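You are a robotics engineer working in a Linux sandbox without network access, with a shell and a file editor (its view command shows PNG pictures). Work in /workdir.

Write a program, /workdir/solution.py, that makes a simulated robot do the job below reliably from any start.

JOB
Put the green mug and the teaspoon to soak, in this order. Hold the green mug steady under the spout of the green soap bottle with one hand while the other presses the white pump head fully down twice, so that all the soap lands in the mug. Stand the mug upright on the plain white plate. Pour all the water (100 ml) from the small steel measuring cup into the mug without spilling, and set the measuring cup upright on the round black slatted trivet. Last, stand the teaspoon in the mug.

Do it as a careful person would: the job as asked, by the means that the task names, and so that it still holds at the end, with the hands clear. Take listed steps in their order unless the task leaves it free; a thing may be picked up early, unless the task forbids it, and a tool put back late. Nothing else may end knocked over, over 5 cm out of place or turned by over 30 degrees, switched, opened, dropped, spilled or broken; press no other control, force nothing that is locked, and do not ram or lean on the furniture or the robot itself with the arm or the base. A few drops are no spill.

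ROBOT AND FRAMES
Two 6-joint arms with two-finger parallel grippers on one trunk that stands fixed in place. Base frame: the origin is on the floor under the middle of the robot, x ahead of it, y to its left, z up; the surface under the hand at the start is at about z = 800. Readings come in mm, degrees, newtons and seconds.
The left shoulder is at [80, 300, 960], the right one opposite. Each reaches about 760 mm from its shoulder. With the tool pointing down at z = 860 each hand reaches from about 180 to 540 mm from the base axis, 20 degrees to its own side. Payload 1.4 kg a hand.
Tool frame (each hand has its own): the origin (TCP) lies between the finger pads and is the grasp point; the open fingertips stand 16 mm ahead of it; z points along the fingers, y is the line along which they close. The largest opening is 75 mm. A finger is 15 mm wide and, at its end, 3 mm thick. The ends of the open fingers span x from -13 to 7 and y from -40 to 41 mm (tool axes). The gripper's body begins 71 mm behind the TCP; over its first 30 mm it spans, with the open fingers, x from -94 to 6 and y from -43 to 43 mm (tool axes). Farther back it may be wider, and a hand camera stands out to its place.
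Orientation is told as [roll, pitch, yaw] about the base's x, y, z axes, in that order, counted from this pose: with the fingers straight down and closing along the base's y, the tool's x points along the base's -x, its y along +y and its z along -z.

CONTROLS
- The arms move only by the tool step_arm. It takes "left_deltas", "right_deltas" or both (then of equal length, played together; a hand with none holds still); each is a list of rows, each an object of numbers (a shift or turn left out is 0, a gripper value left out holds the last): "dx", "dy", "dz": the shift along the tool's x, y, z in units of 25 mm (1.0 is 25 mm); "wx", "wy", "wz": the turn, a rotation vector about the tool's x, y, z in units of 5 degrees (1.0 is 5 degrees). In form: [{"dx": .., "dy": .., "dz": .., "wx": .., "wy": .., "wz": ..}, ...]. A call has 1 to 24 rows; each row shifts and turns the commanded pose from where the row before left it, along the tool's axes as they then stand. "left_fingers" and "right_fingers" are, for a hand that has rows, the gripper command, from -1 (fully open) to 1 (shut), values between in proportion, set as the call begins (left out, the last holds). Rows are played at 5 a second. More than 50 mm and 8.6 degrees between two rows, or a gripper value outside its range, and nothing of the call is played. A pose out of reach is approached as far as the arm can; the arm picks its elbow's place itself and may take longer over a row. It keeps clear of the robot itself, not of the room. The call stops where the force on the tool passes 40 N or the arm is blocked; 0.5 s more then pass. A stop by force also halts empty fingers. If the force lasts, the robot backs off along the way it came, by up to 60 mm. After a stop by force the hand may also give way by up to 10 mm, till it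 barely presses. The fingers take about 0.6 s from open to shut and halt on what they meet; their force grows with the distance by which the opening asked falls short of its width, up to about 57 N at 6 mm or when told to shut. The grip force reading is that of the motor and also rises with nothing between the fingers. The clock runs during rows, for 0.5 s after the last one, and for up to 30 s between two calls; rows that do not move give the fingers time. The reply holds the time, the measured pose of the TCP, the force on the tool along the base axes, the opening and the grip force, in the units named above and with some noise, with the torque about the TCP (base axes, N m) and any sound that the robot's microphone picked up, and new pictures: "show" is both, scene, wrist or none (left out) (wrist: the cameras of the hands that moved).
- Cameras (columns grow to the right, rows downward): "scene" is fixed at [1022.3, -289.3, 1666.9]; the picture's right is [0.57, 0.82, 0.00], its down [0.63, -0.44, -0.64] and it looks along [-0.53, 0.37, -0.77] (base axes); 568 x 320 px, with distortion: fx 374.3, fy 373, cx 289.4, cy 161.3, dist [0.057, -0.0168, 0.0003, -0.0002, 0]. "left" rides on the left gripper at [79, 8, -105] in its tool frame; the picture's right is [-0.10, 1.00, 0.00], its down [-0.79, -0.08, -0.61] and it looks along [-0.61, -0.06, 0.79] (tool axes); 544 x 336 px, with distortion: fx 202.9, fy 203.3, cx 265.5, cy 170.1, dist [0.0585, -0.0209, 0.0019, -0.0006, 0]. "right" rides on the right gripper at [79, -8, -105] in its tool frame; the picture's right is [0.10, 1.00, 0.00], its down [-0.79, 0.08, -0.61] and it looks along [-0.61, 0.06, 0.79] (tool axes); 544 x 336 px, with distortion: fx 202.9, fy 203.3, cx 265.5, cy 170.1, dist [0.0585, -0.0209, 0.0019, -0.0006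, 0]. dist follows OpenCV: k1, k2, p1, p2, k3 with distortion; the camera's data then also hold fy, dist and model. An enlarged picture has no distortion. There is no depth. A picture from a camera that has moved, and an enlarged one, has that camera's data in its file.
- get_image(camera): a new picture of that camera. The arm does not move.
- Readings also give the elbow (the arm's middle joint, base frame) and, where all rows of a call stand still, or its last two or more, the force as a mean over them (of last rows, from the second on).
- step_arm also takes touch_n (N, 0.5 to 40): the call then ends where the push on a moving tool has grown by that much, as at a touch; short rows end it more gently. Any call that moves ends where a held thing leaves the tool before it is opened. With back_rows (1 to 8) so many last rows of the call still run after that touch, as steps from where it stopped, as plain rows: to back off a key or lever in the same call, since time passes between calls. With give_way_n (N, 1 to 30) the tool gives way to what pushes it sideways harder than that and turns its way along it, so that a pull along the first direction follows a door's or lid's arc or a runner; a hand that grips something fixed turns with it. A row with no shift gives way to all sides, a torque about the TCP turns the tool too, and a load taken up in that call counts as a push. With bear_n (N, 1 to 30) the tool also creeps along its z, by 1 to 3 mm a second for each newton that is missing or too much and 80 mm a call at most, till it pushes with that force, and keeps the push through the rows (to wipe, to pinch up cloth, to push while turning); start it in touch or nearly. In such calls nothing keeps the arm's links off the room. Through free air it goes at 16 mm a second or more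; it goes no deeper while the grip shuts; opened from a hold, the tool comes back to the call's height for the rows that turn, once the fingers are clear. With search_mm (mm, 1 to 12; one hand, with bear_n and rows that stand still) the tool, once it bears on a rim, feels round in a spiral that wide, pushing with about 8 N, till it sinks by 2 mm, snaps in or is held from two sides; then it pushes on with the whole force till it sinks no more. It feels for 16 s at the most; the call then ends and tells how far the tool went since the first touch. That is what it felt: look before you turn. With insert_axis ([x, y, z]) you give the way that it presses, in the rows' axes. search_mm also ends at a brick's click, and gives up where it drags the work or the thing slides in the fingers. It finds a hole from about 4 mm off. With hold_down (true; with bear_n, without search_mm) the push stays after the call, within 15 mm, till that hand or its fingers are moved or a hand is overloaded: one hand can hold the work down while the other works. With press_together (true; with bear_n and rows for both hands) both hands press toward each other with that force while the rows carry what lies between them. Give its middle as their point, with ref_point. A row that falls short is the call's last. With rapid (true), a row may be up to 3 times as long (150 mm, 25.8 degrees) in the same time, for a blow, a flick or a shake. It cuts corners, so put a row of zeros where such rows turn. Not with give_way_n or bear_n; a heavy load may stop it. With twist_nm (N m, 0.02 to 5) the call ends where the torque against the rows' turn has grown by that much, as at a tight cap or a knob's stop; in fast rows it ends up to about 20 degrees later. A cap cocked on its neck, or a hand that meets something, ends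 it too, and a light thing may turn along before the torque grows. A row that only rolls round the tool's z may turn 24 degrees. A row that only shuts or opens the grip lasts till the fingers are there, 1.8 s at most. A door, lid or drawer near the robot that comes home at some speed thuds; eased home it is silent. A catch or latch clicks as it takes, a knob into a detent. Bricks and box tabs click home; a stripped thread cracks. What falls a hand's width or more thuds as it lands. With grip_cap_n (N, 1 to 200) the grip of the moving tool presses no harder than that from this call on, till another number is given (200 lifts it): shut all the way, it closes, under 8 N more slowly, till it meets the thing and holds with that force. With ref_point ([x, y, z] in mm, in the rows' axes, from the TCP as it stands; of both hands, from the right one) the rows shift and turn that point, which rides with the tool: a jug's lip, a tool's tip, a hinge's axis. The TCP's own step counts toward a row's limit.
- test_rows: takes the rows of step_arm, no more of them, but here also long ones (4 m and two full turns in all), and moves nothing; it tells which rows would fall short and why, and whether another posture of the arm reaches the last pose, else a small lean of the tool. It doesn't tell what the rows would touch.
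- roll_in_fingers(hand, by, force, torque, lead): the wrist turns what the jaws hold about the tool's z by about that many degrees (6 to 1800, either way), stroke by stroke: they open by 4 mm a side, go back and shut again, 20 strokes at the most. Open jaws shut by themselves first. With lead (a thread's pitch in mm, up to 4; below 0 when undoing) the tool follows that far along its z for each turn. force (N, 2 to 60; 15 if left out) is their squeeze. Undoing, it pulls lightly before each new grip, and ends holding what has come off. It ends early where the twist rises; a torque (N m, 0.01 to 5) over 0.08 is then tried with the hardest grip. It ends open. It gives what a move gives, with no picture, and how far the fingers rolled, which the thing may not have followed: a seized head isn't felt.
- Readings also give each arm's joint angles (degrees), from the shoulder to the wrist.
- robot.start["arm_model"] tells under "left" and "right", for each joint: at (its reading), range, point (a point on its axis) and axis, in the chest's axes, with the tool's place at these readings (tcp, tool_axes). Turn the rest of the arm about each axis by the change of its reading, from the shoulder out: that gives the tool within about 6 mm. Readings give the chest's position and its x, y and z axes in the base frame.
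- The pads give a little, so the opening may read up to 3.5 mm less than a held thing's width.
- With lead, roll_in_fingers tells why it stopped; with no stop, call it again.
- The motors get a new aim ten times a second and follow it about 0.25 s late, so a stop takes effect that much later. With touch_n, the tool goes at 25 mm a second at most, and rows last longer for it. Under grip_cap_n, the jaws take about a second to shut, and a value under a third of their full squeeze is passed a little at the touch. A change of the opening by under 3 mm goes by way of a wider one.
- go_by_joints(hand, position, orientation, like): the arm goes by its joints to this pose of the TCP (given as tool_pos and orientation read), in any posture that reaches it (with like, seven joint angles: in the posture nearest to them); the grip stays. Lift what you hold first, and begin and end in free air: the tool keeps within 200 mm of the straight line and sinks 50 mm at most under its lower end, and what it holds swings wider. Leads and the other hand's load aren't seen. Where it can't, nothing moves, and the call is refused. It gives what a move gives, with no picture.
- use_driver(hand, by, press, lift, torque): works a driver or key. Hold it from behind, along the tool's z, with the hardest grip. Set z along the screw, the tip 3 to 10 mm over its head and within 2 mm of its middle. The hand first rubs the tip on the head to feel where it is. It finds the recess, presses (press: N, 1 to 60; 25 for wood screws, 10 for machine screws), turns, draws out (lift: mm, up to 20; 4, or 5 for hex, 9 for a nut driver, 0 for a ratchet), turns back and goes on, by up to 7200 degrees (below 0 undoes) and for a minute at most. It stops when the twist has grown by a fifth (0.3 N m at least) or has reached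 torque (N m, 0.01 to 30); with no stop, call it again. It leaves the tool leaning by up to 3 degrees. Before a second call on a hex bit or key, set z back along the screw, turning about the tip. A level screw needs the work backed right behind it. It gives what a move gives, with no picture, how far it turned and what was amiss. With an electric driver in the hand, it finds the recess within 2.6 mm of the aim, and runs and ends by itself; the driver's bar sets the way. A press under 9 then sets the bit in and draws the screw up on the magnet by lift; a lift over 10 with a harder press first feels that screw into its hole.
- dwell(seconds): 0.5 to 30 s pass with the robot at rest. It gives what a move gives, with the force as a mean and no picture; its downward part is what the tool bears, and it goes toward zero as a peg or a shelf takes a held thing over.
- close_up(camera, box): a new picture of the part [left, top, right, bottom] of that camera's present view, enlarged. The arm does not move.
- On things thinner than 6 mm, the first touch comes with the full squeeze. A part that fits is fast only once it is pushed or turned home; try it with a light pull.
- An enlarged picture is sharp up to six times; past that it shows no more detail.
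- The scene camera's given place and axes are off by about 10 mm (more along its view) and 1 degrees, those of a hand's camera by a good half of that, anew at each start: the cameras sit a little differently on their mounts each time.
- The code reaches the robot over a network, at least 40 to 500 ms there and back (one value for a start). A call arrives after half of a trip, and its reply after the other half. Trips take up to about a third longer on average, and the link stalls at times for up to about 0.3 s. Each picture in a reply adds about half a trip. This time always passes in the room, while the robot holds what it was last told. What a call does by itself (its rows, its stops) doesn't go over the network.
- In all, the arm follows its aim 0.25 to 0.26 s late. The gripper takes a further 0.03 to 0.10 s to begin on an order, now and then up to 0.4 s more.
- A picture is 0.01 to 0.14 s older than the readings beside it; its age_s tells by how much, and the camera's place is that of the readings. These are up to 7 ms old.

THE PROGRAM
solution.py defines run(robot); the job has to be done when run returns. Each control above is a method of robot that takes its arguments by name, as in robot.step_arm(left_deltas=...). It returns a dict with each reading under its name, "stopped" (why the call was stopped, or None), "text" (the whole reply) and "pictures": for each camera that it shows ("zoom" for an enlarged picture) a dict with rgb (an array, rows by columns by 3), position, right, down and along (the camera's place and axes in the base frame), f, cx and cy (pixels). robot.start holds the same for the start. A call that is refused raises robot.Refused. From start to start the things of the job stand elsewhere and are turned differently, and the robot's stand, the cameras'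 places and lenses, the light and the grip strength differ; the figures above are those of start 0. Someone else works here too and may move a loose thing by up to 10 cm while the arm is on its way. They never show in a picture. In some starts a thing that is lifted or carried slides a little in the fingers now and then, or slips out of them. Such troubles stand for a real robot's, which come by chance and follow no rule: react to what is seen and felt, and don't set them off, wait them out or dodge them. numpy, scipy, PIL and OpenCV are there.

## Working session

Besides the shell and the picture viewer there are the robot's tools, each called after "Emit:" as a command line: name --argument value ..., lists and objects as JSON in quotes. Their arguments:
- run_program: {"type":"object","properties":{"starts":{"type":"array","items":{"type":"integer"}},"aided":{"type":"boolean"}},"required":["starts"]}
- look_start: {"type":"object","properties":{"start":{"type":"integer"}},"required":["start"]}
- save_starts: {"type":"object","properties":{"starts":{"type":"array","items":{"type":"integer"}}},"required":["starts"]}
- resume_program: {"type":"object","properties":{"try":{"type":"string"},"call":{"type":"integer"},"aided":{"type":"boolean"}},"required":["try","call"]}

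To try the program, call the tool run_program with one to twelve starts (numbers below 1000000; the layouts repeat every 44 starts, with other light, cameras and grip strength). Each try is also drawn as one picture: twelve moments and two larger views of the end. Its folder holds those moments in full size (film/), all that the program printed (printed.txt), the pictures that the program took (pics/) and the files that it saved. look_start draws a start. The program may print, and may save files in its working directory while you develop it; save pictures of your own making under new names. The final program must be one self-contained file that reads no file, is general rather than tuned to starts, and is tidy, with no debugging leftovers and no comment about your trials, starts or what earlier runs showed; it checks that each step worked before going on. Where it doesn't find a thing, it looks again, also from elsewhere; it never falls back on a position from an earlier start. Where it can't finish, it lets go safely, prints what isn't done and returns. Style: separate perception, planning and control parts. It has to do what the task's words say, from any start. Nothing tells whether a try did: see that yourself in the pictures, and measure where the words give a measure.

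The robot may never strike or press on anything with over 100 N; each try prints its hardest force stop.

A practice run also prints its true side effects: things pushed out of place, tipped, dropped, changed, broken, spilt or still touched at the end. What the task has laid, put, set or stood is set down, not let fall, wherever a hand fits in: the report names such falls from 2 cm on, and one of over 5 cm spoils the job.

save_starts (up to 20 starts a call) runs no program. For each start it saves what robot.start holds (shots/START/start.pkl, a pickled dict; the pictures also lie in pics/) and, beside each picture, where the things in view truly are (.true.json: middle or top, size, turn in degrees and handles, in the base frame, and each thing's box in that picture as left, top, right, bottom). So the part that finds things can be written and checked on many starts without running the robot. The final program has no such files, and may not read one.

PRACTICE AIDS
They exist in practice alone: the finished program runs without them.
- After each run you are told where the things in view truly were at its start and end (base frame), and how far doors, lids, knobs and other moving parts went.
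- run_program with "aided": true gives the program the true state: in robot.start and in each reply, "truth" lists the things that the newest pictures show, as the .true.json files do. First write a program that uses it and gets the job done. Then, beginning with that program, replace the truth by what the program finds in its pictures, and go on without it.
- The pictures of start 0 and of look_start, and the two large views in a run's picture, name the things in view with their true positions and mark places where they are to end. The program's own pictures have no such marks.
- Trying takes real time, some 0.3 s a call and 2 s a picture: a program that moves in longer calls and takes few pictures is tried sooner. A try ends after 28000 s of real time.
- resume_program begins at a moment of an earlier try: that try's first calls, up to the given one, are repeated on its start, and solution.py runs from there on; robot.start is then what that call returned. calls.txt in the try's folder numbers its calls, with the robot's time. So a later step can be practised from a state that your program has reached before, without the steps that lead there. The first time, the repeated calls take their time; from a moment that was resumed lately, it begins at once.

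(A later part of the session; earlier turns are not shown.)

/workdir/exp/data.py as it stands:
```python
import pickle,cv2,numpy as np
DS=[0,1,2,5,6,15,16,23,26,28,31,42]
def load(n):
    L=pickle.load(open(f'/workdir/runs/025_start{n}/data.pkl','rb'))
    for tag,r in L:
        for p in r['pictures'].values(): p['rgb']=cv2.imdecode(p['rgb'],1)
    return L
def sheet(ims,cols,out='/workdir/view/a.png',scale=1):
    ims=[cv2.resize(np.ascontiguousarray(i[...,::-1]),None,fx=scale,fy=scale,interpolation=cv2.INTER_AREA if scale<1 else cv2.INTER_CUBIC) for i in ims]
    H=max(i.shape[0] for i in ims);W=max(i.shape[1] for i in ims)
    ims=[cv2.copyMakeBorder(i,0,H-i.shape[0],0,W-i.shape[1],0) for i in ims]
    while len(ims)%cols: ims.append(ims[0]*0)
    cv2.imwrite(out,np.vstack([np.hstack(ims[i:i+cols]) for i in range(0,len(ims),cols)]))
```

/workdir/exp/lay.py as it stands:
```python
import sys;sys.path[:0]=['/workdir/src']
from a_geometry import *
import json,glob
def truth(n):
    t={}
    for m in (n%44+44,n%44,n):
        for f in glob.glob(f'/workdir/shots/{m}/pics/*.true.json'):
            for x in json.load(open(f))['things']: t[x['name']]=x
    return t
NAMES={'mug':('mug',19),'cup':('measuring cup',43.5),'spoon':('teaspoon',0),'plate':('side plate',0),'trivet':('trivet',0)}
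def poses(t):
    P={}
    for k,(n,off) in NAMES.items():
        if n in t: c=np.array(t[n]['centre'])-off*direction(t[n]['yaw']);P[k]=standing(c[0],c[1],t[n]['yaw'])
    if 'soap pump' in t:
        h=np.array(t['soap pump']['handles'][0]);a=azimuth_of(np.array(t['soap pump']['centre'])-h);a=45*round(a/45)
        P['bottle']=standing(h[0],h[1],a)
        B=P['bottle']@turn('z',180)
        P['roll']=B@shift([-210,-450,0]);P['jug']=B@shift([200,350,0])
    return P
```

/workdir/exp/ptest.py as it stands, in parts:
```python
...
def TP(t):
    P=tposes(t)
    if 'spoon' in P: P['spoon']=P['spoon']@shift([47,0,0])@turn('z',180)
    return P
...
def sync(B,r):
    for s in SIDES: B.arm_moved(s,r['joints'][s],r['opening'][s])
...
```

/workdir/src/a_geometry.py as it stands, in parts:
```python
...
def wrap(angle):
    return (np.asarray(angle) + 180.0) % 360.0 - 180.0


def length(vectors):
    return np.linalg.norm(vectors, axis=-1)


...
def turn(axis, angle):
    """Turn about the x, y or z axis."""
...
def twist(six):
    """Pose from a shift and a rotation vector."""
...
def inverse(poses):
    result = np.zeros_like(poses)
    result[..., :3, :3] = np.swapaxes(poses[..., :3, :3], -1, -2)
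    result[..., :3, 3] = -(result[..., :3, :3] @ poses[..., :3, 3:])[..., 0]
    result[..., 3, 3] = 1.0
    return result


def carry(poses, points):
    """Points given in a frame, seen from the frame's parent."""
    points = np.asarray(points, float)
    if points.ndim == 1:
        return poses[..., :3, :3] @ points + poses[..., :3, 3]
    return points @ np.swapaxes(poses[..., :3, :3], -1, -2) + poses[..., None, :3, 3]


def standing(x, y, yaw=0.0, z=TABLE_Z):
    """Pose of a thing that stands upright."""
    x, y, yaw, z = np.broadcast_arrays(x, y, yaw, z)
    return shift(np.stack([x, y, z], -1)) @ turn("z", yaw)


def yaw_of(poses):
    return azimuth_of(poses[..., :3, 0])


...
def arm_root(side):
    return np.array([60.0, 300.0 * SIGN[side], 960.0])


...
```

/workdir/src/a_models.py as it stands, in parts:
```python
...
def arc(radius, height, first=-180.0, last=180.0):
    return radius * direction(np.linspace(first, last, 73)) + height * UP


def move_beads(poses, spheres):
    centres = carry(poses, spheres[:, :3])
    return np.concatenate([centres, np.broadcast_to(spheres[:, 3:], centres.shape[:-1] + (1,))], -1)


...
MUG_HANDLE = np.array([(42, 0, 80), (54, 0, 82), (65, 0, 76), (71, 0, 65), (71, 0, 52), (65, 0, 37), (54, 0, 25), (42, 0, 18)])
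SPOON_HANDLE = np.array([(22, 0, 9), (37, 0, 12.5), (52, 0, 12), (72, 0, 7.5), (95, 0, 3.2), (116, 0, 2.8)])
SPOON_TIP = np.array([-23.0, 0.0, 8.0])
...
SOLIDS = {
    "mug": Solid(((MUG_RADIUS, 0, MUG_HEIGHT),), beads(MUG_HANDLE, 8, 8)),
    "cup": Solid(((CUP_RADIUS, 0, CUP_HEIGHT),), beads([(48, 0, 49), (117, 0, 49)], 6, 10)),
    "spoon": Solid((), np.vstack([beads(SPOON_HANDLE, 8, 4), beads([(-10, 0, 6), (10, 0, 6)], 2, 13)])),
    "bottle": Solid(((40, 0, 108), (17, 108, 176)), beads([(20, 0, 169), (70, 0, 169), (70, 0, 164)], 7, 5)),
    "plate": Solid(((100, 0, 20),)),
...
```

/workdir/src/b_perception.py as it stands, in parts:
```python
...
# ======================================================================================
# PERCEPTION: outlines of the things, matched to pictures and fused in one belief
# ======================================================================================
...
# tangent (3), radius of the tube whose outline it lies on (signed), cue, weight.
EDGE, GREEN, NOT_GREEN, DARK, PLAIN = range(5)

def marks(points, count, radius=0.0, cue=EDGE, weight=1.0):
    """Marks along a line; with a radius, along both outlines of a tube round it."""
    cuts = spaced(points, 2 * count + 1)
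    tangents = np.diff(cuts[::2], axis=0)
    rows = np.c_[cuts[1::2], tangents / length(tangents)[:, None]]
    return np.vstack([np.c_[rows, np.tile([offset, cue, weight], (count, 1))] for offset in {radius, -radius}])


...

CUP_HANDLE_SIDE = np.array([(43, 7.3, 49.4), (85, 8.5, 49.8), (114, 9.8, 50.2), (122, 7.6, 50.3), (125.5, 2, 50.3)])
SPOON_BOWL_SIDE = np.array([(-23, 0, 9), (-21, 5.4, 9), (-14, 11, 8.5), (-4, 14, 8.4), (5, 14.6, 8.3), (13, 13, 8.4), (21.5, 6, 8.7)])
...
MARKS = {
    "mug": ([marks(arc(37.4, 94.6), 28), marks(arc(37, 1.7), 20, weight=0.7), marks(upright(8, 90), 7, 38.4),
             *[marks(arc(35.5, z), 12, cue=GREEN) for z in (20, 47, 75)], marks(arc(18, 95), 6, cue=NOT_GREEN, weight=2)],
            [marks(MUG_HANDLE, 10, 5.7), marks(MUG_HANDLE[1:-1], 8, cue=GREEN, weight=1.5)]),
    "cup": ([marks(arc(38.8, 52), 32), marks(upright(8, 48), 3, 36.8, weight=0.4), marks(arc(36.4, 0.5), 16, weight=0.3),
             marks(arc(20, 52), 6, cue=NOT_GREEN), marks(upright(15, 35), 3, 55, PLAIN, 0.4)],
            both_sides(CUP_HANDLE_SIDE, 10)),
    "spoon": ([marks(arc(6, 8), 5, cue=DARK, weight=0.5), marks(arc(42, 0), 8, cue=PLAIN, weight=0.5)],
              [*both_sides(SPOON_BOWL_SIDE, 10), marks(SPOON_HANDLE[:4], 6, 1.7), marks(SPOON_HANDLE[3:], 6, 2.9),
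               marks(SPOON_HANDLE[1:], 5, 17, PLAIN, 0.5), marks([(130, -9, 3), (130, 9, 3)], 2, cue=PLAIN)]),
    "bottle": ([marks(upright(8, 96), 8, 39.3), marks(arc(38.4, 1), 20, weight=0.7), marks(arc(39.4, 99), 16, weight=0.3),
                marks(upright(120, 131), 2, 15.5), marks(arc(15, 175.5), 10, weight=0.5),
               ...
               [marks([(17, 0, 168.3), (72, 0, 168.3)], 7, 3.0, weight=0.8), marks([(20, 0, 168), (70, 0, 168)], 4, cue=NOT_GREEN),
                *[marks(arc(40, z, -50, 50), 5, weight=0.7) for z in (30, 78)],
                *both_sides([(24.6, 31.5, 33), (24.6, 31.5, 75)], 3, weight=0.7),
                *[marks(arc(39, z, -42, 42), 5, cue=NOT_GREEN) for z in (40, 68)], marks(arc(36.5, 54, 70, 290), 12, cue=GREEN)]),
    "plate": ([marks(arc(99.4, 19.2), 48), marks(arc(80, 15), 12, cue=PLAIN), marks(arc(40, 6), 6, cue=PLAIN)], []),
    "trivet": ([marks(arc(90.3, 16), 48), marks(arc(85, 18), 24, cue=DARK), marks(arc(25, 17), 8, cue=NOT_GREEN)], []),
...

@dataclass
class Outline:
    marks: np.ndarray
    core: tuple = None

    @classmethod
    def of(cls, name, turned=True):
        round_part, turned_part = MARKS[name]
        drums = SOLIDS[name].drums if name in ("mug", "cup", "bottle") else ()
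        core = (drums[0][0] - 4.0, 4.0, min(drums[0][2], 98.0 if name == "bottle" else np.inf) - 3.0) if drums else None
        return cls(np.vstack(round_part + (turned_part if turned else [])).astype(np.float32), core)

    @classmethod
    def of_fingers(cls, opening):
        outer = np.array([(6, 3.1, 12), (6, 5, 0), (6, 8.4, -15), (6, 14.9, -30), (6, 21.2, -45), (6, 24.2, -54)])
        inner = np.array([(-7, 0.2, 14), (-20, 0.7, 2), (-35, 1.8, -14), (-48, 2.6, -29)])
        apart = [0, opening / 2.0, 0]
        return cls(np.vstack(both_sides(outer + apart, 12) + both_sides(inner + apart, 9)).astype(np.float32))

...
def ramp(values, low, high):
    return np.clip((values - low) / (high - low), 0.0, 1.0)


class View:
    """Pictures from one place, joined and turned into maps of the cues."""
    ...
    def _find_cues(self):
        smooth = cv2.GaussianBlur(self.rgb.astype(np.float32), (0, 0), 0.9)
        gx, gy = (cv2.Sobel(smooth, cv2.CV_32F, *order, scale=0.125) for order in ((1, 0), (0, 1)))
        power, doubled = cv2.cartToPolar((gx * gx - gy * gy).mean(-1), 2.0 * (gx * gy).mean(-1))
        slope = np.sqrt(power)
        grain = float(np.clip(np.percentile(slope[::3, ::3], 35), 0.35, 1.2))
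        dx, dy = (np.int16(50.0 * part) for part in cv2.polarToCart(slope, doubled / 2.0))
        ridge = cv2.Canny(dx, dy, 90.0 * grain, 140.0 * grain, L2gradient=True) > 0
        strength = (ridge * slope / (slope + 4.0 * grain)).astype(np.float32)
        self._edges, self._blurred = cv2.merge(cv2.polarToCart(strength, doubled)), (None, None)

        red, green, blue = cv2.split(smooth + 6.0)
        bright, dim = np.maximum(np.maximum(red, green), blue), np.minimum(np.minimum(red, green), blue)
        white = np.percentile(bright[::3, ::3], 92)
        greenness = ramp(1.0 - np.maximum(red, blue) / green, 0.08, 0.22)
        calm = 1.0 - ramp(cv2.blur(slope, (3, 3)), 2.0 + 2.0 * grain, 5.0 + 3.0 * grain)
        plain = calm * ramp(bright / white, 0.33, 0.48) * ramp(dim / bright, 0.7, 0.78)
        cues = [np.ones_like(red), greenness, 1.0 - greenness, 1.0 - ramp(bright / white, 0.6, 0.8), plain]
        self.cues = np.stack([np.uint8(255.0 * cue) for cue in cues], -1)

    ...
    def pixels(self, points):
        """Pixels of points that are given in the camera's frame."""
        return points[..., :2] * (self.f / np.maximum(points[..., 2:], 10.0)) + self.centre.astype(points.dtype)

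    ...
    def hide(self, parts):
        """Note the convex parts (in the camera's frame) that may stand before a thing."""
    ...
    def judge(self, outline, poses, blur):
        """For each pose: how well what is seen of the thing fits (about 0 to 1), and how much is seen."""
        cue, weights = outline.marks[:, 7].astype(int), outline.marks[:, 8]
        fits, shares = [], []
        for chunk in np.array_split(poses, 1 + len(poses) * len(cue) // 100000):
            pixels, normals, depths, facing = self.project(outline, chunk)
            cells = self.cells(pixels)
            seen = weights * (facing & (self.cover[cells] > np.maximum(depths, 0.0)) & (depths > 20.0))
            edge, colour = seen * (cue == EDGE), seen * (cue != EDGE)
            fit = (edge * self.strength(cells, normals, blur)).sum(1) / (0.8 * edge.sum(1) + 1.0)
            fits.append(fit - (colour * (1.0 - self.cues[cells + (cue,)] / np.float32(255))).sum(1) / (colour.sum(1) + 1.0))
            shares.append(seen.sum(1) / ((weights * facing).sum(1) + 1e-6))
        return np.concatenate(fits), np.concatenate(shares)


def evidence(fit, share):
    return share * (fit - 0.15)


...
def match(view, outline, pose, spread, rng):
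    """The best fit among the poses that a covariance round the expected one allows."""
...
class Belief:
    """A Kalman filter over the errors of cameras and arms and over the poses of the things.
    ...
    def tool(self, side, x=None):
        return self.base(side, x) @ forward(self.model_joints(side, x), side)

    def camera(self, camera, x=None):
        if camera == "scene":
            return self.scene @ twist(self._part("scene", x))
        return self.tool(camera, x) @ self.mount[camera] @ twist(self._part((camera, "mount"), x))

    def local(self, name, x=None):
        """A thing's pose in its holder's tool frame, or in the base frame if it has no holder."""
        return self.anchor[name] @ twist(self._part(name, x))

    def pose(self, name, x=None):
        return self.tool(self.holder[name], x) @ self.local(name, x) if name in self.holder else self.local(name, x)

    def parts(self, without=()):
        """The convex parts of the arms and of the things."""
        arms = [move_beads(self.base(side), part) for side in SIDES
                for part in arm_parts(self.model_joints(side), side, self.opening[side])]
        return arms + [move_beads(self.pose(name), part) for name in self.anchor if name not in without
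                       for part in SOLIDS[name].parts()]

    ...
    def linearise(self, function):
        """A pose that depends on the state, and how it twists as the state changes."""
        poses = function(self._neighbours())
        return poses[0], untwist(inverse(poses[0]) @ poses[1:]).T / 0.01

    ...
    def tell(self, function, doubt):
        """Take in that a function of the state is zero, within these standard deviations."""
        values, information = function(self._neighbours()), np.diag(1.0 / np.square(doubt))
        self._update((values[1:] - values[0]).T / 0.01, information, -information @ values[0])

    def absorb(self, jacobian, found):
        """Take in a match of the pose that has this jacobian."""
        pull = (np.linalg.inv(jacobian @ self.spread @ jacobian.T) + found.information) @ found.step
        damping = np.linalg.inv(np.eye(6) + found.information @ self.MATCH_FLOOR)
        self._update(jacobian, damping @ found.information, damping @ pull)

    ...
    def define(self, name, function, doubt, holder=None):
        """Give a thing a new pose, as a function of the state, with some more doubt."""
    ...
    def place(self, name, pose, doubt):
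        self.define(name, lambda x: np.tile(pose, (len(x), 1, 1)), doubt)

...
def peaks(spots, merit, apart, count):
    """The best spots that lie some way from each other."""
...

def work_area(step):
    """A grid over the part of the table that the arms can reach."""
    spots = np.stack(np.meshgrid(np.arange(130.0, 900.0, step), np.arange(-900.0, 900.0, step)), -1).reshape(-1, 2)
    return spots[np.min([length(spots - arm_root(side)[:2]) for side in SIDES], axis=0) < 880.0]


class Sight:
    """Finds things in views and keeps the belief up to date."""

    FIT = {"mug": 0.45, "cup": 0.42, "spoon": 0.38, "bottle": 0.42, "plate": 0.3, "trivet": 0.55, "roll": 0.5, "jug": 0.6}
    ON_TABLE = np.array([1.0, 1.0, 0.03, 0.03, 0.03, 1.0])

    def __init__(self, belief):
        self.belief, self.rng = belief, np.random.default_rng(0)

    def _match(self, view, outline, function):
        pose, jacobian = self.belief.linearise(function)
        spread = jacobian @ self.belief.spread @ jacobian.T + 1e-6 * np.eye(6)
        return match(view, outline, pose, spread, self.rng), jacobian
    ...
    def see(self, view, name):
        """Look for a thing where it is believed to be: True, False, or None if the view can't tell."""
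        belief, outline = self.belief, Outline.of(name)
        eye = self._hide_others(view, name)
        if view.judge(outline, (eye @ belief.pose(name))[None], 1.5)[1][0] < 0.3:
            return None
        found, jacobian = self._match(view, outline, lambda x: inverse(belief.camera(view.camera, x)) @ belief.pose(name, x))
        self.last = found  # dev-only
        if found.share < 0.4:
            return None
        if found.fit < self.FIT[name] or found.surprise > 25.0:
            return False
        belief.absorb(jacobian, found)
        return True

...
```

View /workdir/view/a.png

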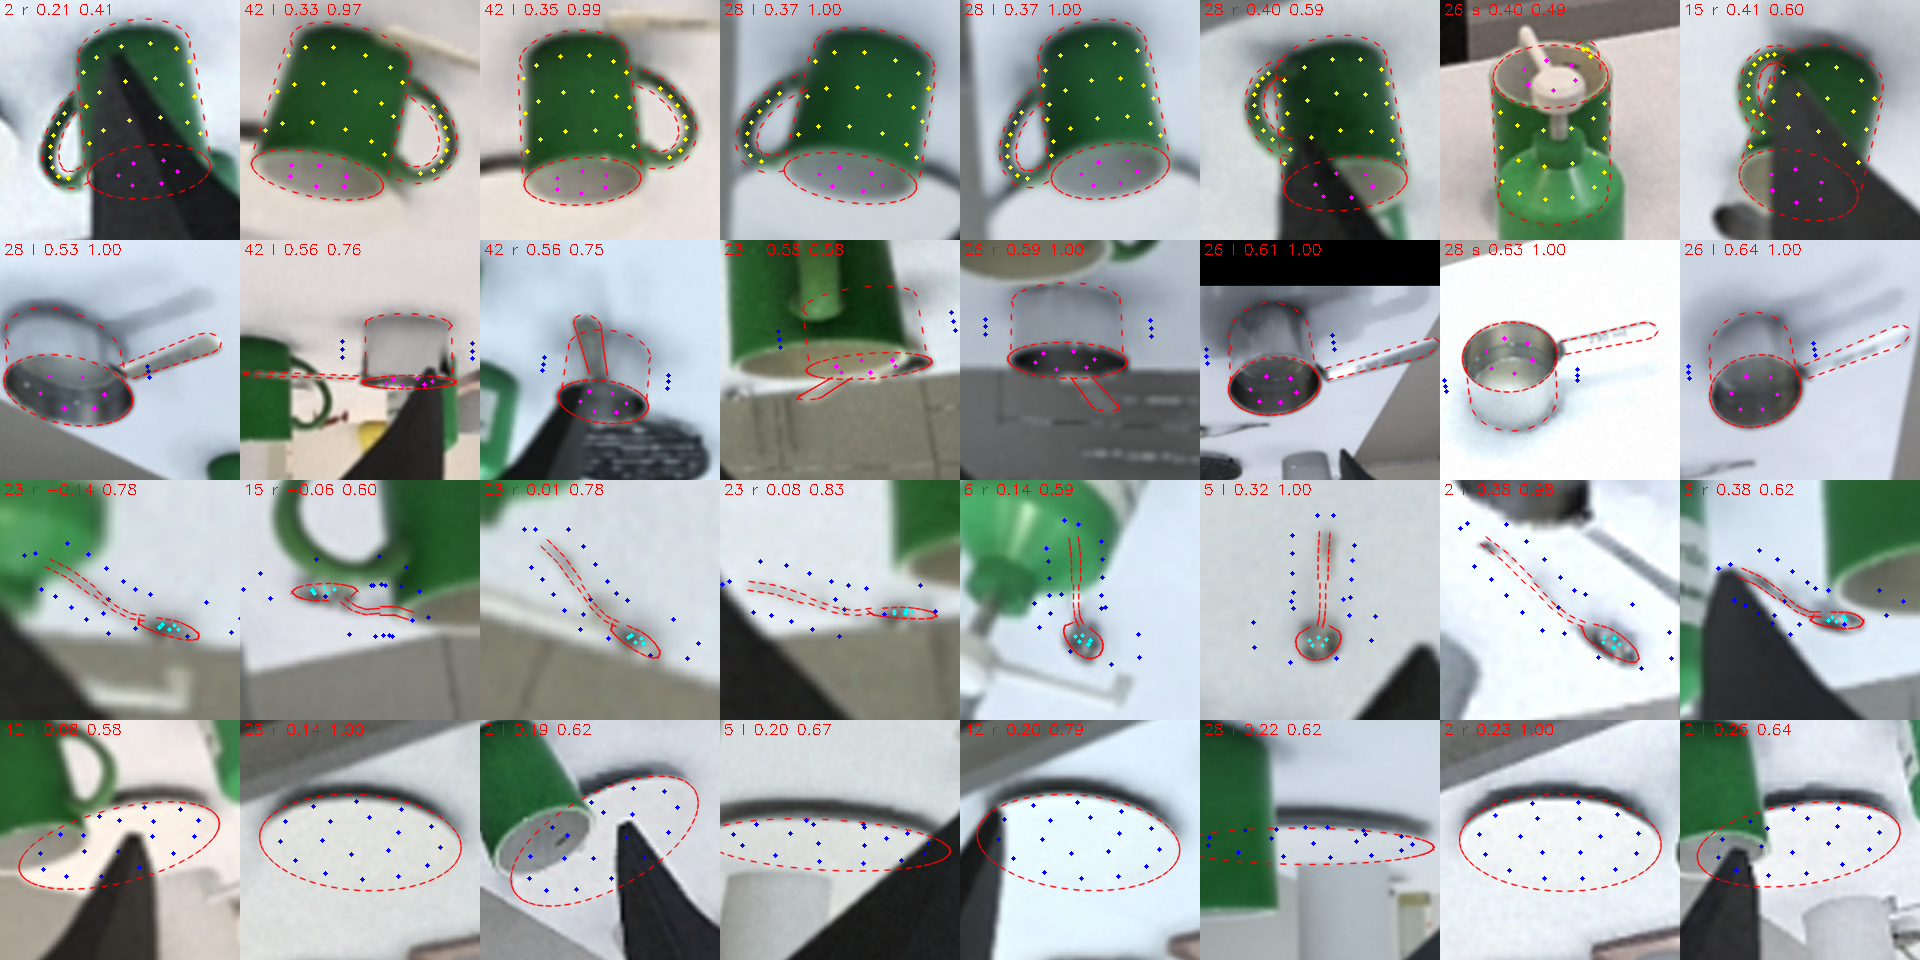

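```bash
cd /workdir && python3 - <<'E'
s=open('src/b_perception.py').read()
s=s.replace("marks(arc(80, 15), 12, cue=PLAIN), marks(arc(40, 6), 6, cue=PLAIN)","marks(arc(68, 19), 12, cue=PLAIN), marks(arc(30, 19), 5, cue=PLAIN)")
s=s.replace("for z in (30, 78)]","for z in (29.5, 80)]").replace("arc(39.4, 99)","arc(39.2, 100.5)").replace("168.3","167.8").replace("(43, 7.3, 49.4), (85, 8.5, 49.8)","(43, 7.3, 50.4), (85, 8.3, 50.4)")
s=s.replace('''        if view.judge(outline, (eye @ belief.pose(name))[None], 1.5)[1][0] < 0.3:
            return None''','''        expected = eye @ belief.pose(name)
        if view.judge(outline, expected[None], 1.5)[1][0] < 0.3 or view.f < self.DETAIL.get(name, 0.3) * expected[2, 3]:
            return None''')
s=s.replace('''    ON_TABLE =''','''    DETAIL = {"mug": 0.42, "cup": 0.42, "spoon": 0.55, "bottle": 0.38}
    ON_TABLE =''').replace('"plate": 0.3,','"plate": 0.25,')
open('src/b_perception.py','w').write(s)
s=open('src/a_models.py').read()
s=s.replace("(72, 0, 7.5)","(72, 0, 7.2)").replace("(22, 0, 9), (37, 0, 12.5)","(22, 0, 10), (37, 0, 13)")
open('src/a_models.py','w').write(s)
E
cd exp; python3 ptest.py 5 26 28 42 0 2 6 15 23 31
```

```text
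5 bot 0.64/1.00(0.57) 12,-4 | tri 0.97/1.00(0.43) 18,0 | mug 0.86/0.78(0.85) 9,2 | rol 0.82/1.00(0.29) 18,0 | jug 0.81/1.00(0.55) 8,0 | pla 0.95/1.00(0.42) 6,0 | cup 0.77/1.00(0.49) 17,-1 | spo 0.40/1.00(0.32) 797,-59!!
26 bot 0.75/1.00(0.55) 53,4 | tri 0.94/1.00(0.55) 32,0 | mug 0.83/0.45(0.83) 41,39!! | rol 0.80/1.00(0.78) 51,0 | jug 0.80/1.00(0.47) 53,0 | pla 0.86/1.00(0.37) 38,0 | cup 0.73/1.00(0.56) 44,2 | spo 0.40/1.00(0.36) 335,152!!
28 bot 0.50/1.00(0.44) 13,3 | tri 0.97/0.91(0.56) 26,0 | mug 0.69/1.00(0.65) 13,-1 | rol 0.22/1.00(0.20) 629,0!! | jug 0.75/1.00(0.29) 4,0 | pla 0.74/1.00(0.31) 10,0 | cup 0.62/1.00(0.59) 23,-2 | spo 0.42/1.00(0.35) 288,165!!
42 bot 0.78/1.00(0.65) 22,-1 | tri 0.96/1.00(0.42) 5,0 | mug 0.72/0.81(0.84) 12,-50!! | rol 0.27/0.78(0.22) 1219,0!! | jug 0.81/1.00(0.35) 25,0 | pla 0.93/1.00(0.93) 26,0 | cup 0.88/0.99(0.66) 18,-1 | spo 0.51/1.00(0.40) 812,24!!
0 bot 0.59/1.00(0.51) 18,0 | tri 0.96/1.00(0.26) 18,0 | mug 0.65/0.97(0.57) 10,3 | rol 0.76/1.00(0.27) 5,0 | jug 0.76/1.00(0.28) 10,0 | pla 0.92/1.00(0.92) 17,0 | cup 0.88/0.99(0.65) 5,-1 | spo 0.15/1.00(0.15) 741,145!!
2 bot 0.64/1.00(0.52) 18,-1 | tri 0.97/1.00(0.32) 13,0 | mug 0.71/1.00(0.61) 18,-1 | rol 0.35/1.00(0.31) 1375,0!! | jug 0.83/1.00(0.33) 28,0 | pla 0.92/1.00(0.91) 18,0 | cup 0.89/0.99(0.68) 14,4 | spo 0.44/1.00(0.43) 925,167!!
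6 bot 0.61/1.00(0.60) 6,8 | tri 0.97/1.00(0.75) 12,0 | mug 0.90/1.00(0.54) 15,-3 | rol 0.84/1.00(0.32) 4,0 | jug 0.46/1.00(0.44) 528,0!! | pla 0.97/0.91(0.44) 12,0 | cup 0.82/1.00(0.68) 11,0 | spo 0.31/1.00(0.26) 415,102!!
15 bot 0.62/1.00(0.56) 18,0 | tri 0.97/0.76(0.48) 15,0 | mug 0.79/1.00(0.59) 9,1 | rol 0.29/1.00(0.27) 1341,0!! | jug 0.85/1.00(0.48) 17,0 | pla 0.76/0.98(0.76) 31,0 | cup 0.87/0.96(0.65) 15,-3 | spo 0.68/1.00(0.61) 21,5
23 bot 0.60/1.00(0.52) 7,0 | tri 0.97/1.00(0.71) 4,0 | mug 0.88/1.00(0.59) 3,-1 | rol 0.85/1.00(0.32) 2,0 | jug 0.80/1.00(0.55) 17,0 | pla 0.95/1.00(0.95) 20,0 | cup 0.80/1.00(0.61) 4,-1 | spo 0.33/0.93(0.30) 1263,153!!
31 bot 0.55/1.00(0.52) 18,0 | tri 0.97/1.00(0.71) 28,0 | mug 0.71/1.00(0.64) 27,2 | rol 0.85/1.00(0.35) 25,0 | jug 0.56/1.00(0.45) 544,0!! | pla 0.96/1.00(0.96) 42,0 | cup 0.81/1.00(0.79) 22,-2 | spo 0.44/1.00(0.36) 949,178!!
10.46721076965332
```

View /workdir/view/a.png

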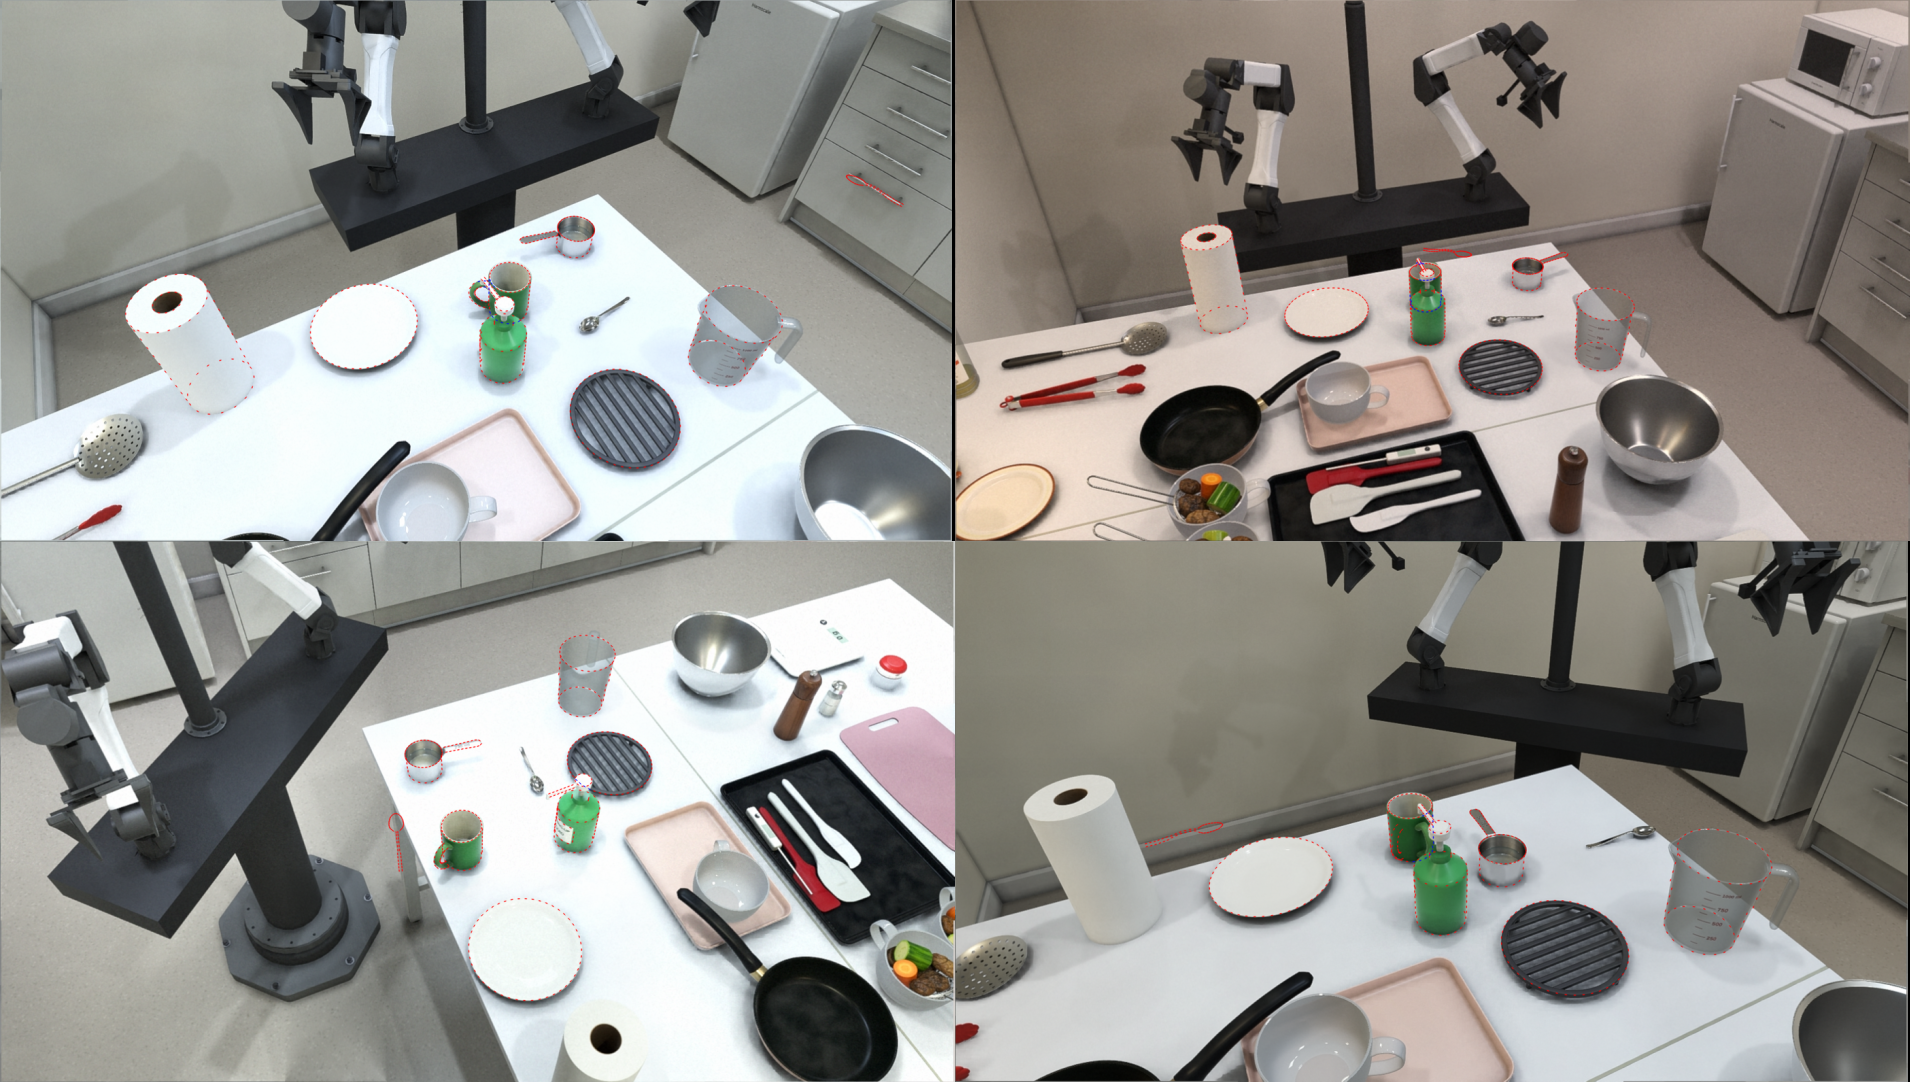

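```bash
cd /workdir && python3 - <<'E'
s=open('src/b_perception.py').read()
s=s.replace('''    def of(cls, name, turned=True):
        round_part, turned_part = MARKS[name]
        drums = SOLIDS[name].drums if name in ("mug", "cup", "bottle") else ()
        core = (drums[0][0] - 4.0, 4.0, min(drums[0][2], 98.0 if name == "bottle" else np.inf) - 3.0) if drums else None
        return cls(np.vstack(round_part + (turned_part if turned else [])).astype(np.float32), core)
''','''    def of(cls, name, body=True, turned=True):
        return cls(np.vstack(MARKS[name][0] * body + MARKS[name][1] * turned).astype(np.float32), CORES.get(name))
''')
s=s.replace('''

@dataclass
class Outline''','''CORES = {"mug": (35.0, 4.0, 92.0), "cup": (35.0, 4.0, 49.0), "bottle": (36.0, 4.0, 97.0)}


@dataclass
class Outline''',1).replace('}\n\nCORES','}\nCORES')
s=s.replace('''"spoon": ([marks(arc(6, 8), 5, cue=DARK, weight=0.5), marks(arc(42, 0), 8, cue=PLAIN, weight=0.5)],''','''"spoon": ([marks(arc(6, 8), 5, cue=BUSY), marks(arc(42, 0), 8, cue=PLAIN, weight=0.5)],''')
s=s.replace("EDGE, GREEN, NOT_GREEN, DARK, PLAIN = range(5)","EDGE, GREEN, NOT_GREEN, DARK, PLAIN, BUSY = range(6)")
s=s.replace('''        cues = [np.ones_like(red), greenness, 1.0 - greenness, 1.0 - ramp(bright / white, 0.6, 0.8), plain]''','''        cues = [np.ones_like(red), greenness, 1.0 - greenness, 1.0 - ramp(bright / white, 0.6, 0.8), plain, 1.0 - calm]''')
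s=s.replace("shares.append(seen.sum(1) / ((weights * facing).sum(1) + 1e-6))","shares.append(seen.sum(1) / np.maximum((weights * facing).sum(1), 0.6 * weights.sum()))")
a=s.index('def work_area')
s=s[:a]+'''class Table:
    """A map of the table within reach: where it is, where it is bare, and where something unknown lies."""

    STEP, CLUTTER_HEIGHT = 5.0, 150.0
    CORNER = np.array([100.0, -950.0])
    GRID = CORNER + STEP * np.moveaxis(np.mgrid[:170, :380], 0, -1)
    IN_REACH = np.min([length(GRID - arm_root("left")[:2]), length(GRID - arm_root("right")[:2])], axis=0) < 880.0

    def __init__(self):
        self.inside = self.IN_REACH
        self._room = np.zeros(self.inside.shape, np.float32)
        self._clutter = np.full(self.inside.shape, 999.0, np.float32)

    def survey(self, view, eye):
        """Map it from a view in which the known things and the arms have been hidden."""
        cells = view.cells(view.pixels(carry(eye, np.dstack([self.GRID, np.full(self.inside.shape, TABLE_Z)]))))
        known, colour = np.isfinite(view.cover[cells]), view.rgb[cells].astype(float) + 1.0
        plain = (view.cues[cells][..., PLAIN] > 128) & ~known
        light = colour.mean(-1)
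        top = np.median(colour[plain & (light >= np.percentile(light[plain], 75))], axis=0)
        ratio = colour / top
        alike = plain & (ratio.min(-1) > 0.68) & (ratio.min(-1) > 0.9 * ratio.max(-1))
        count, labels = cv2.connectedComponents(np.uint8(self._grow(alike, -6.0)), connectivity=4)
        bright = np.bincount(labels[ratio.min(-1) > 0.88], minlength=count)[1:]
        bare = self._grow(np.isin(labels, 1 + np.flatnonzero(bright > 0.1 * bright.max())), 6.0)
        hull = cv2.fillConvexPoly(np.zeros(bare.shape, np.uint8), cv2.convexHull(cv2.findNonZero(np.uint8(bare))), 1) > 0
        clutter = self._grow(hull, -15.0) & ~alike & ~self._grow(known, 20.0)
        clutter = self._grow(self._grow(clutter, -6.0), 6.0)
        self.inside = self._grow(hull, 15.0) & self.IN_REACH
        self._clutter = self._distance(clutter)
        self._room = np.minimum(self._distance(~hull | view.blank[cells]), self._clutter)

    def _distance(self, mask):
        return np.minimum(cv2.distanceTransform(np.uint8(~mask), cv2.DIST_L2, 5), 200.0) * self.STEP

    def _grow(self, mask, by):
        return self._distance(mask) <= by if by > 0 else self._distance(~mask) > -by

    def _cells(self, points):
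        index = np.int32((points[..., :2] - self.CORNER) / self.STEP + 0.5)
        return tuple(np.clip(index[..., i], 0, self.inside.shape[i] - 1) for i in (0, 1))

    def spots(self, near=None, within=np.inf):
        return self.GRID[self.inside & (True if near is None else length(self.GRID - near[:2]) < within)]

    def room(self, points):
        """How far these points lie from the table's edge and from unknown things."""
        return self._room[self._cells(points)]

    def clutter_distance(self, points):
        return np.hypot(self._clutter[self._cells(points)], np.maximum(points[..., 2] - TABLE_Z - self.CLUTTER_HEIGHT, 0.0))


class Sight:
    """Takes pictures, finds the things in them and keeps the belief up to date."""

    ORDER = ("bottle", "trivet", "mug", "roll", "jug", "plate", "cup", "spoon")
    FIT = {"mug": 0.45, "cup": 0.42, "spoon": 0.38, "bottle": 0.42, "plate": 0.25, "trivet": 0.55, "roll": 0.45, "jug": 0.45}
    FIRST_FIT = {"mug": 0.5, "cup": 0.55, "spoon": 0.5, "bottle": 0.45, "plate": 0.45, "trivet": 0.7, "roll": 0.55, "jug": 0.62}
    DETAIL = {"mug": 0.42, "cup": 0.42, "spoon": 0.55, "bottle": 0.38}
    YAWS = np.arange(0.0, 360.0, 4.0)

    def __init__(self, robot, belief):
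        self.robot, self.belief = robot, belief
        self.table, self.rng = Table(), np.random.default_rng(0)
        self.turn_votes = {}

    def hand_view(self, side):
        return View(side, [self.robot.get_image(camera=side)["pictures"][side]])

    def _zoom(self, centre, part):
        """An enlarged part of the scene camera's picture."""
        size = np.array(self.robot.start["pictures"]["scene"]["rgb"].shape[1::-1])
        corner = np.clip(np.asarray(centre) - part / 2.0, 0.0, 1.0 - part)
        box = [int(round(n)) for n in np.r_[corner * size, (corner + part) * size]]
        return self.robot.close_up(camera="scene", box=box)["pictures"]["zoom"]

    def overview(self):
        return View("scene", [self._zoom((u, v), 0.4) for u in (0.2, 0.5, 0.8) for v in (0.2, 0.5, 0.8)])

    def scene_view(self, point, reach):
        """The scene camera's view of what lies within some reach of a point."""
        picture, inside = self.robot.start["pictures"]["scene"], carry(inverse(self.belief.camera("scene")), point)
        size, scale = np.array(picture["rgb"].shape[1::-1]), picture["f"] / inside[2]
        centre = (inside[:2] * scale + (picture["cx"], picture["cy"])) / size
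        return View("scene", [self._zoom(centre, float(np.clip(2.0 * reach * scale / size[1], 0.2, 0.5)))])

    def _match(self, view, outline, function):
        pose, jacobian = self.belief.linearise(function)
        spread = jacobian @ self.belief.spread @ jacobian.T + 1e-6 * np.eye(6)
        return match(view, outline, pose, spread, self.rng), jacobian

    def _hide(self, view, without=()):
        eye = inverse(self.belief.camera(view.camera))
        view.hide([move_beads(eye, part) for part in self.belief.parts(without)])
        return eye

    def _hide_others(self, view, name):
        return self._hide(view, (name, "plate", "trivet"))

    def see_fingers(self, view):
        """Learn how a hand's camera sits on its mount from the fingers in its picture."""
        belief, side = self.belief, view.camera
        view.hide([])
        found, jacobian = self._match(view, Outline.of_fingers(belief.opening[side]),
                                      lambda x: inverse(belief.camera(side, x)) @ belief.tool(side, x))
        if found.fit > 0.6:
            belief.absorb(jacobian, found)
        return found.fit > 0.6

    def see(self, view, name):
        """Look for a thing where it is believed to be: True, False, or None if the view can't tell."""
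        belief, outline = self.belief, Outline.of(name, turned=name not in self.turn_votes)
        expected = self._hide_others(view, name) @ belief.pose(name)
        if view.judge(outline, expected[None], 1.5)[1][0] < 0.3 or view.f < self.DETAIL.get(name, 0.3) * expected[2, 3]:
            return None
        found, jacobian = self._match(view, outline, lambda x: inverse(belief.camera(view.camera, x)) @ belief.pose(name, x))
        self.last = found  # dev-only
        if found.share < 0.4:
            return None
        if found.fit < self.FIT[name] or found.surprise > 25.0:
            return False
        belief.absorb(jacobian, found)
        if name in self.turn_votes:
            self._vote_on_turn(view, name)
        return True

    def _vote_on_turn(self, view, name):
        """Add up over views where a thing's handle or spout points, till one way stands out."""
        belief = self.belief
        poses = inverse(belief.camera(view.camera)) @ belief.pose(name) @ turn("z", self.YAWS)
        blur = np.clip(1.5 * view.f / poses[0, 2, 3], 1.5, 3.0)
        votes = self.turn_votes[name] = self.turn_votes[name] + evidence(*view.judge(Outline.of(name, body=False), poses, blur))
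        best = self.YAWS[votes.argmax()]
        if votes.max() > max(votes[np.abs(wrap(self.YAWS - best)) > 25.0].max(), 0.0) + 0.3:
            del self.turn_votes[name]
            belief.define(name, lambda x: belief.local(name, x) @ turn("z", best), [0, 0, 0, 0, 0, 4.0])
            self.see(view, name)

    def see_all(self, view, names=ORDER):
        return {name: self.see(view, name) for name in self.ORDER if name in names and name in self.belief.anchor}

    def _candidates(self, view, name, spots, height):
        """The best poses among these spots: first by the round body alone, then in every turn."""
        eye = self._hide_others(view, name)
        blur = np.clip(3.0 * view.f / np.median(length(carry(eye, np.c_[spots, np.full(len(spots), height)]))), 1.5, 5.0)
        fit, share = view.judge(Outline.of(name, turned=False), eye @ standing(*spots.T, z=height), blur)
        merit = np.where(share > 0.3, np.sqrt(share) * (fit + 0.5), -9.0)
        spots = spots[peaks(spots, merit, *((6.0, 250) if name == "spoon" else (15.0, 20)))]
        poses = standing(spots[:, :1], spots[:, 1:], self.YAWS if MARKS[name][1] else np.zeros(1), height).reshape(-1, 4, 4)
        merit = evidence(*view.judge(Outline.of(name), eye @ poses, blur))
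        poses = poses[peaks(carry(poses, [60.0, 0, 0]), merit, 15.0, 6)]
        spread = np.diag(np.square([4.0, 4.0, 4.0, 1.0, 1.0, 3.0]))
        return [(pose, match(view, Outline.of(name), eye @ pose, spread, self.rng)) for pose in poses]

    def find(self, view, name, spots, height=TABLE_Z):
        """Search these spots for a thing; if it is there, the belief has it from now on."""
        belief = self.belief
        for other in set(belief.anchor) - set(belief.holder) - {name}:
            if height == TABLE_Z and SOLIDS[other].drums:
                room = SOLIDS[other].drums[0][0] + (SOLIDS[name].drums[0][0] if SOLIDS[name].drums else 15.0)
                spots = spots[length(spots - belief.pose(other)[:2, 3]) > room - 12.0]
        if not len(spots):
            return False
        pose, found = max(self._candidates(view, name, spots, height), key=lambda pair: evidence(pair[1].fit, pair[1].share))
        self.last = self.first = found  # dev-only
        if found.fit < self.FIRST_FIT[name] or found.share < 0.4:
            return False
        pose = pose @ twist(found.step * [1, 1, 0, 0, 0, 1])
        unsure = name in CORES
        belief.place(name, pose, [25.0, 25.0, 0.3, 0.3, 0.3, 8.0 if name == "spoon" else 0.1])
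        if unsure:
            self.turn_votes[name] = np.zeros(len(self.YAWS))
        self.see(view, name)
        return True

    def find_missing(self, view, names):
        """Search a view for those of the things that are not known yet."""
        for name in self.ORDER:
            if name == "spoon" and view.camera == "scene":
                self.map_table(view)
            if name in names and name not in self.belief.anchor:
                self.find(view, name, self.table.spots())

    def map_table(self, view):
        self.table.survey(view, self._hide(view))
'''
open('src/b_perception.py','w').write(s)
E
cat > exp/ptest2.py <<'E'
from ptest import *
ims=[];mode=sys.argv[1]
for n in map(int,sys.argv[2:]):
    t0=time.time();L=load(n);B=Belief(L[0][1]);S=Sight(None,B);T=TP(truth(n))
    ok=[S.see_fingers(View(s,[L[0][1]['pictures'][s]])) for s in SIDES]
    sync(B,L[-1][1]);v=View('scene',[r['pictures']['zoom'] for t,r in L if t=='tile']);out=[]
    for k in S.ORDER:
        if k=='spoon': S.map_table(v)
        f=S.find(v,k,S.table.spots());out.append('%s%.2f%s'%(k[0],S.first.fit,('?' if k in S.turn_votes else '') if f else '-'))
    S.map_table(v);tb=S.table
    im=v.rgb[v.cells(v.pixels(carry(inverse(B.camera('scene')),np.dstack([tb.GRID,np.full(tb.inside.shape,800)]))))].copy()
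    im[tb._clutter==0]=im[tb._clutter==0]//2+np.uint8([127,0,0]);im[tb._room>50]=im[tb._room>50]//2+np.uint8([0,127,0]);im[cv2.Canny(np.uint8(tb.inside)*255,50,100)>0]=(0,0,255);ims.append(im[::-1,::-1])
    out.append('|')
    if mode=='w':
      for tag,r in L[1:]:
        for c,p in r['pictures'].items():
            if c in SIDES and tag=='survey':
                sync(B,r);w=View(c,[p]);res=S.see_all(w);out.append(''.join(k[0] if x else k[0].upper() if x is False else '' for k,x in res.items()))
                for k in ('roll','jug'):
                    if k not in B.anchor: f=S.find(w,k,tb.GRID[tb.IN_REACH]);out[-1]+='(%s%.2f%s)'%(k[0],S.first.fit,'+' if f else '')
    err=['%s %s%s'%(k[0],(B.pose(k)[:2,3]-T[k][:2,3]).round().astype(int),'%d'%wrap(yaw_of(B.pose(k))-yaw_of(T[k])) if MARKS[k][1] else '') for k in B.anchor]
    print(n,*out,list(S.turn_votes),'%.0fs'%(time.time()-t0));print('    ',*err)
sheet(ims,4,scale=1.25)
E
cd exp; (python3 ptest2.py w 0 2 5 6 15 > /tmp/o1 &  python3 ptest2.py w 23 26 28 31 42 >/tmp/o2; wait); cat /tmp/o1 /tmp/o2; python3 ptest2.py s 0 1 2 5 6 15 16 23 26 28 31 42 >/dev/null
```

```text
0 b0.59? t0.97 m0.66? r0.76 j0.75 p0.92 c0.88 s0.80 | p tjpc btmps btmjpc rp p p p ['mug'] 20s
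     b [3 1]1 t [1 4] m [2 2]1 r [3 0] j [-8 -7] p [3 0] c [1 2]1 s [1 3]0
2 b0.68 t0.97 m0.70 r0.34- j0.83 p0.94 c0.89 s0.71 | (r0.48) tjs(r0.56+) btc tc  Rp mp rp [] 20s
     b [-2 -6]-2 t [-1 -4] m [-1 -5]0 j [  3 -19] p [-3 -5] c [-2 -4]0 s [-1 -3]0 r [-3 -6]
5 b0.65 t0.97 m0.87 r0.81 j0.81 p0.95 c0.77 s0.74 | c c jc jc bmpc btmc tjc btmjc [] 16s
     b [ 3 -1]0 t [4 0] m [ 3 -2]0 r [ 1 -2] j [ -4 -10] p [ 2 -1] c [2 0]0 s [3 0]0
6 b0.65? t0.97 m0.90 r0.83 j0.48- p0.97 c0.82 s0.92 | mpc(j0.38) btmp(j0.38) bmp(j0.30) btmrps(j0.50) mrp(j0.47) p(j0.41) p(j0.52) mp(j0.45) [] 25s
     b [-1  1]0 t [-2  4] m [-2  1]0 r [ 1 -1] p [-2  0] c [-3  2]0 s [-3  2]1
15 b0.62 t0.96 m0.78 r0.30- j0.85 p0.80 c0.87 s0.72 | mpc(r0.49) tmjpc(r0.44) btmp(r0.31) btmjps(r0.67+) mRp p bt btp [] 17s
     b [ 2 -3]0 t [ 3 -2] m [ 3 -2]0 j [ -3 -13] p [ 1 -3] c [3 0]0 s [ 4 -2]0 r [ -2 -22]
23 b0.59 t0.97 m0.87 r0.85 j0.79 p0.95 c0.80 s0.81 | tmjpc btmrp bMp btmrp mrp rp p r [] 18s
     b [3 2]0 t [2 3] m [2 0]0 r [3 0] j [-7 -9] p [2 0] c [3 2]0 s [0 4]0
26 b0.76 t0.95 m0.86? r0.79 j0.79 p0.87 c0.73 s0.66 | mpc tmjp btmp btmjp mrp p btmp bmp [] 17s
     b [-5 -3]0 t [-7 -1] m [-6 -3]0 r [-3 -6] j [-14 -13] p [-4 -5] c [-6 -1]0 s [-7 -1]0
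28 b0.49 t0.97 m0.68 r0.51- j0.75 p0.76 c0.64? s0.78 | jc(r0.23) tc(r0.38) bc(r0.25) tc(r0.40) c(r0.55) p(r0.47) m(r0.25) mpc(r0.76+) [] 26s
     b [-1 -1]0 t [-1  1] m [-3 -1]0 j [  1 -13] p [-2 -1] c [-2  3]-1 s [-1  1]0 r [-1 -3]
31 b0.53 t0.97 m0.70? r0.85 j0.55- p0.97 c0.81 s0.82 | bmpc(j0.61) btmp(j0.42) bmrp(j0.32) btmrp(j0.47) mrp(j0.47) rp(j0.43) p(j0.44) r(j0.33) [] 22s
     b [-4  1]1 t [-6  2] m [-7 -1]0 r [-2 -2] p [-5 -2] c [-8  0]0 s [-6 -1]0
42 b0.76 t0.96 m0.74? r0.82 j0.80 p0.93 c0.88 s0.79 | j tjs tc tj  p bm mrp ['mug'] 13s
     b [-3 -3]0 t [-6 -3] m [-2 -1]-50 r [-6 -6] j [  0 -18] p [-5 -4] c [-3 -3]0 s [ 0 -2]0
```

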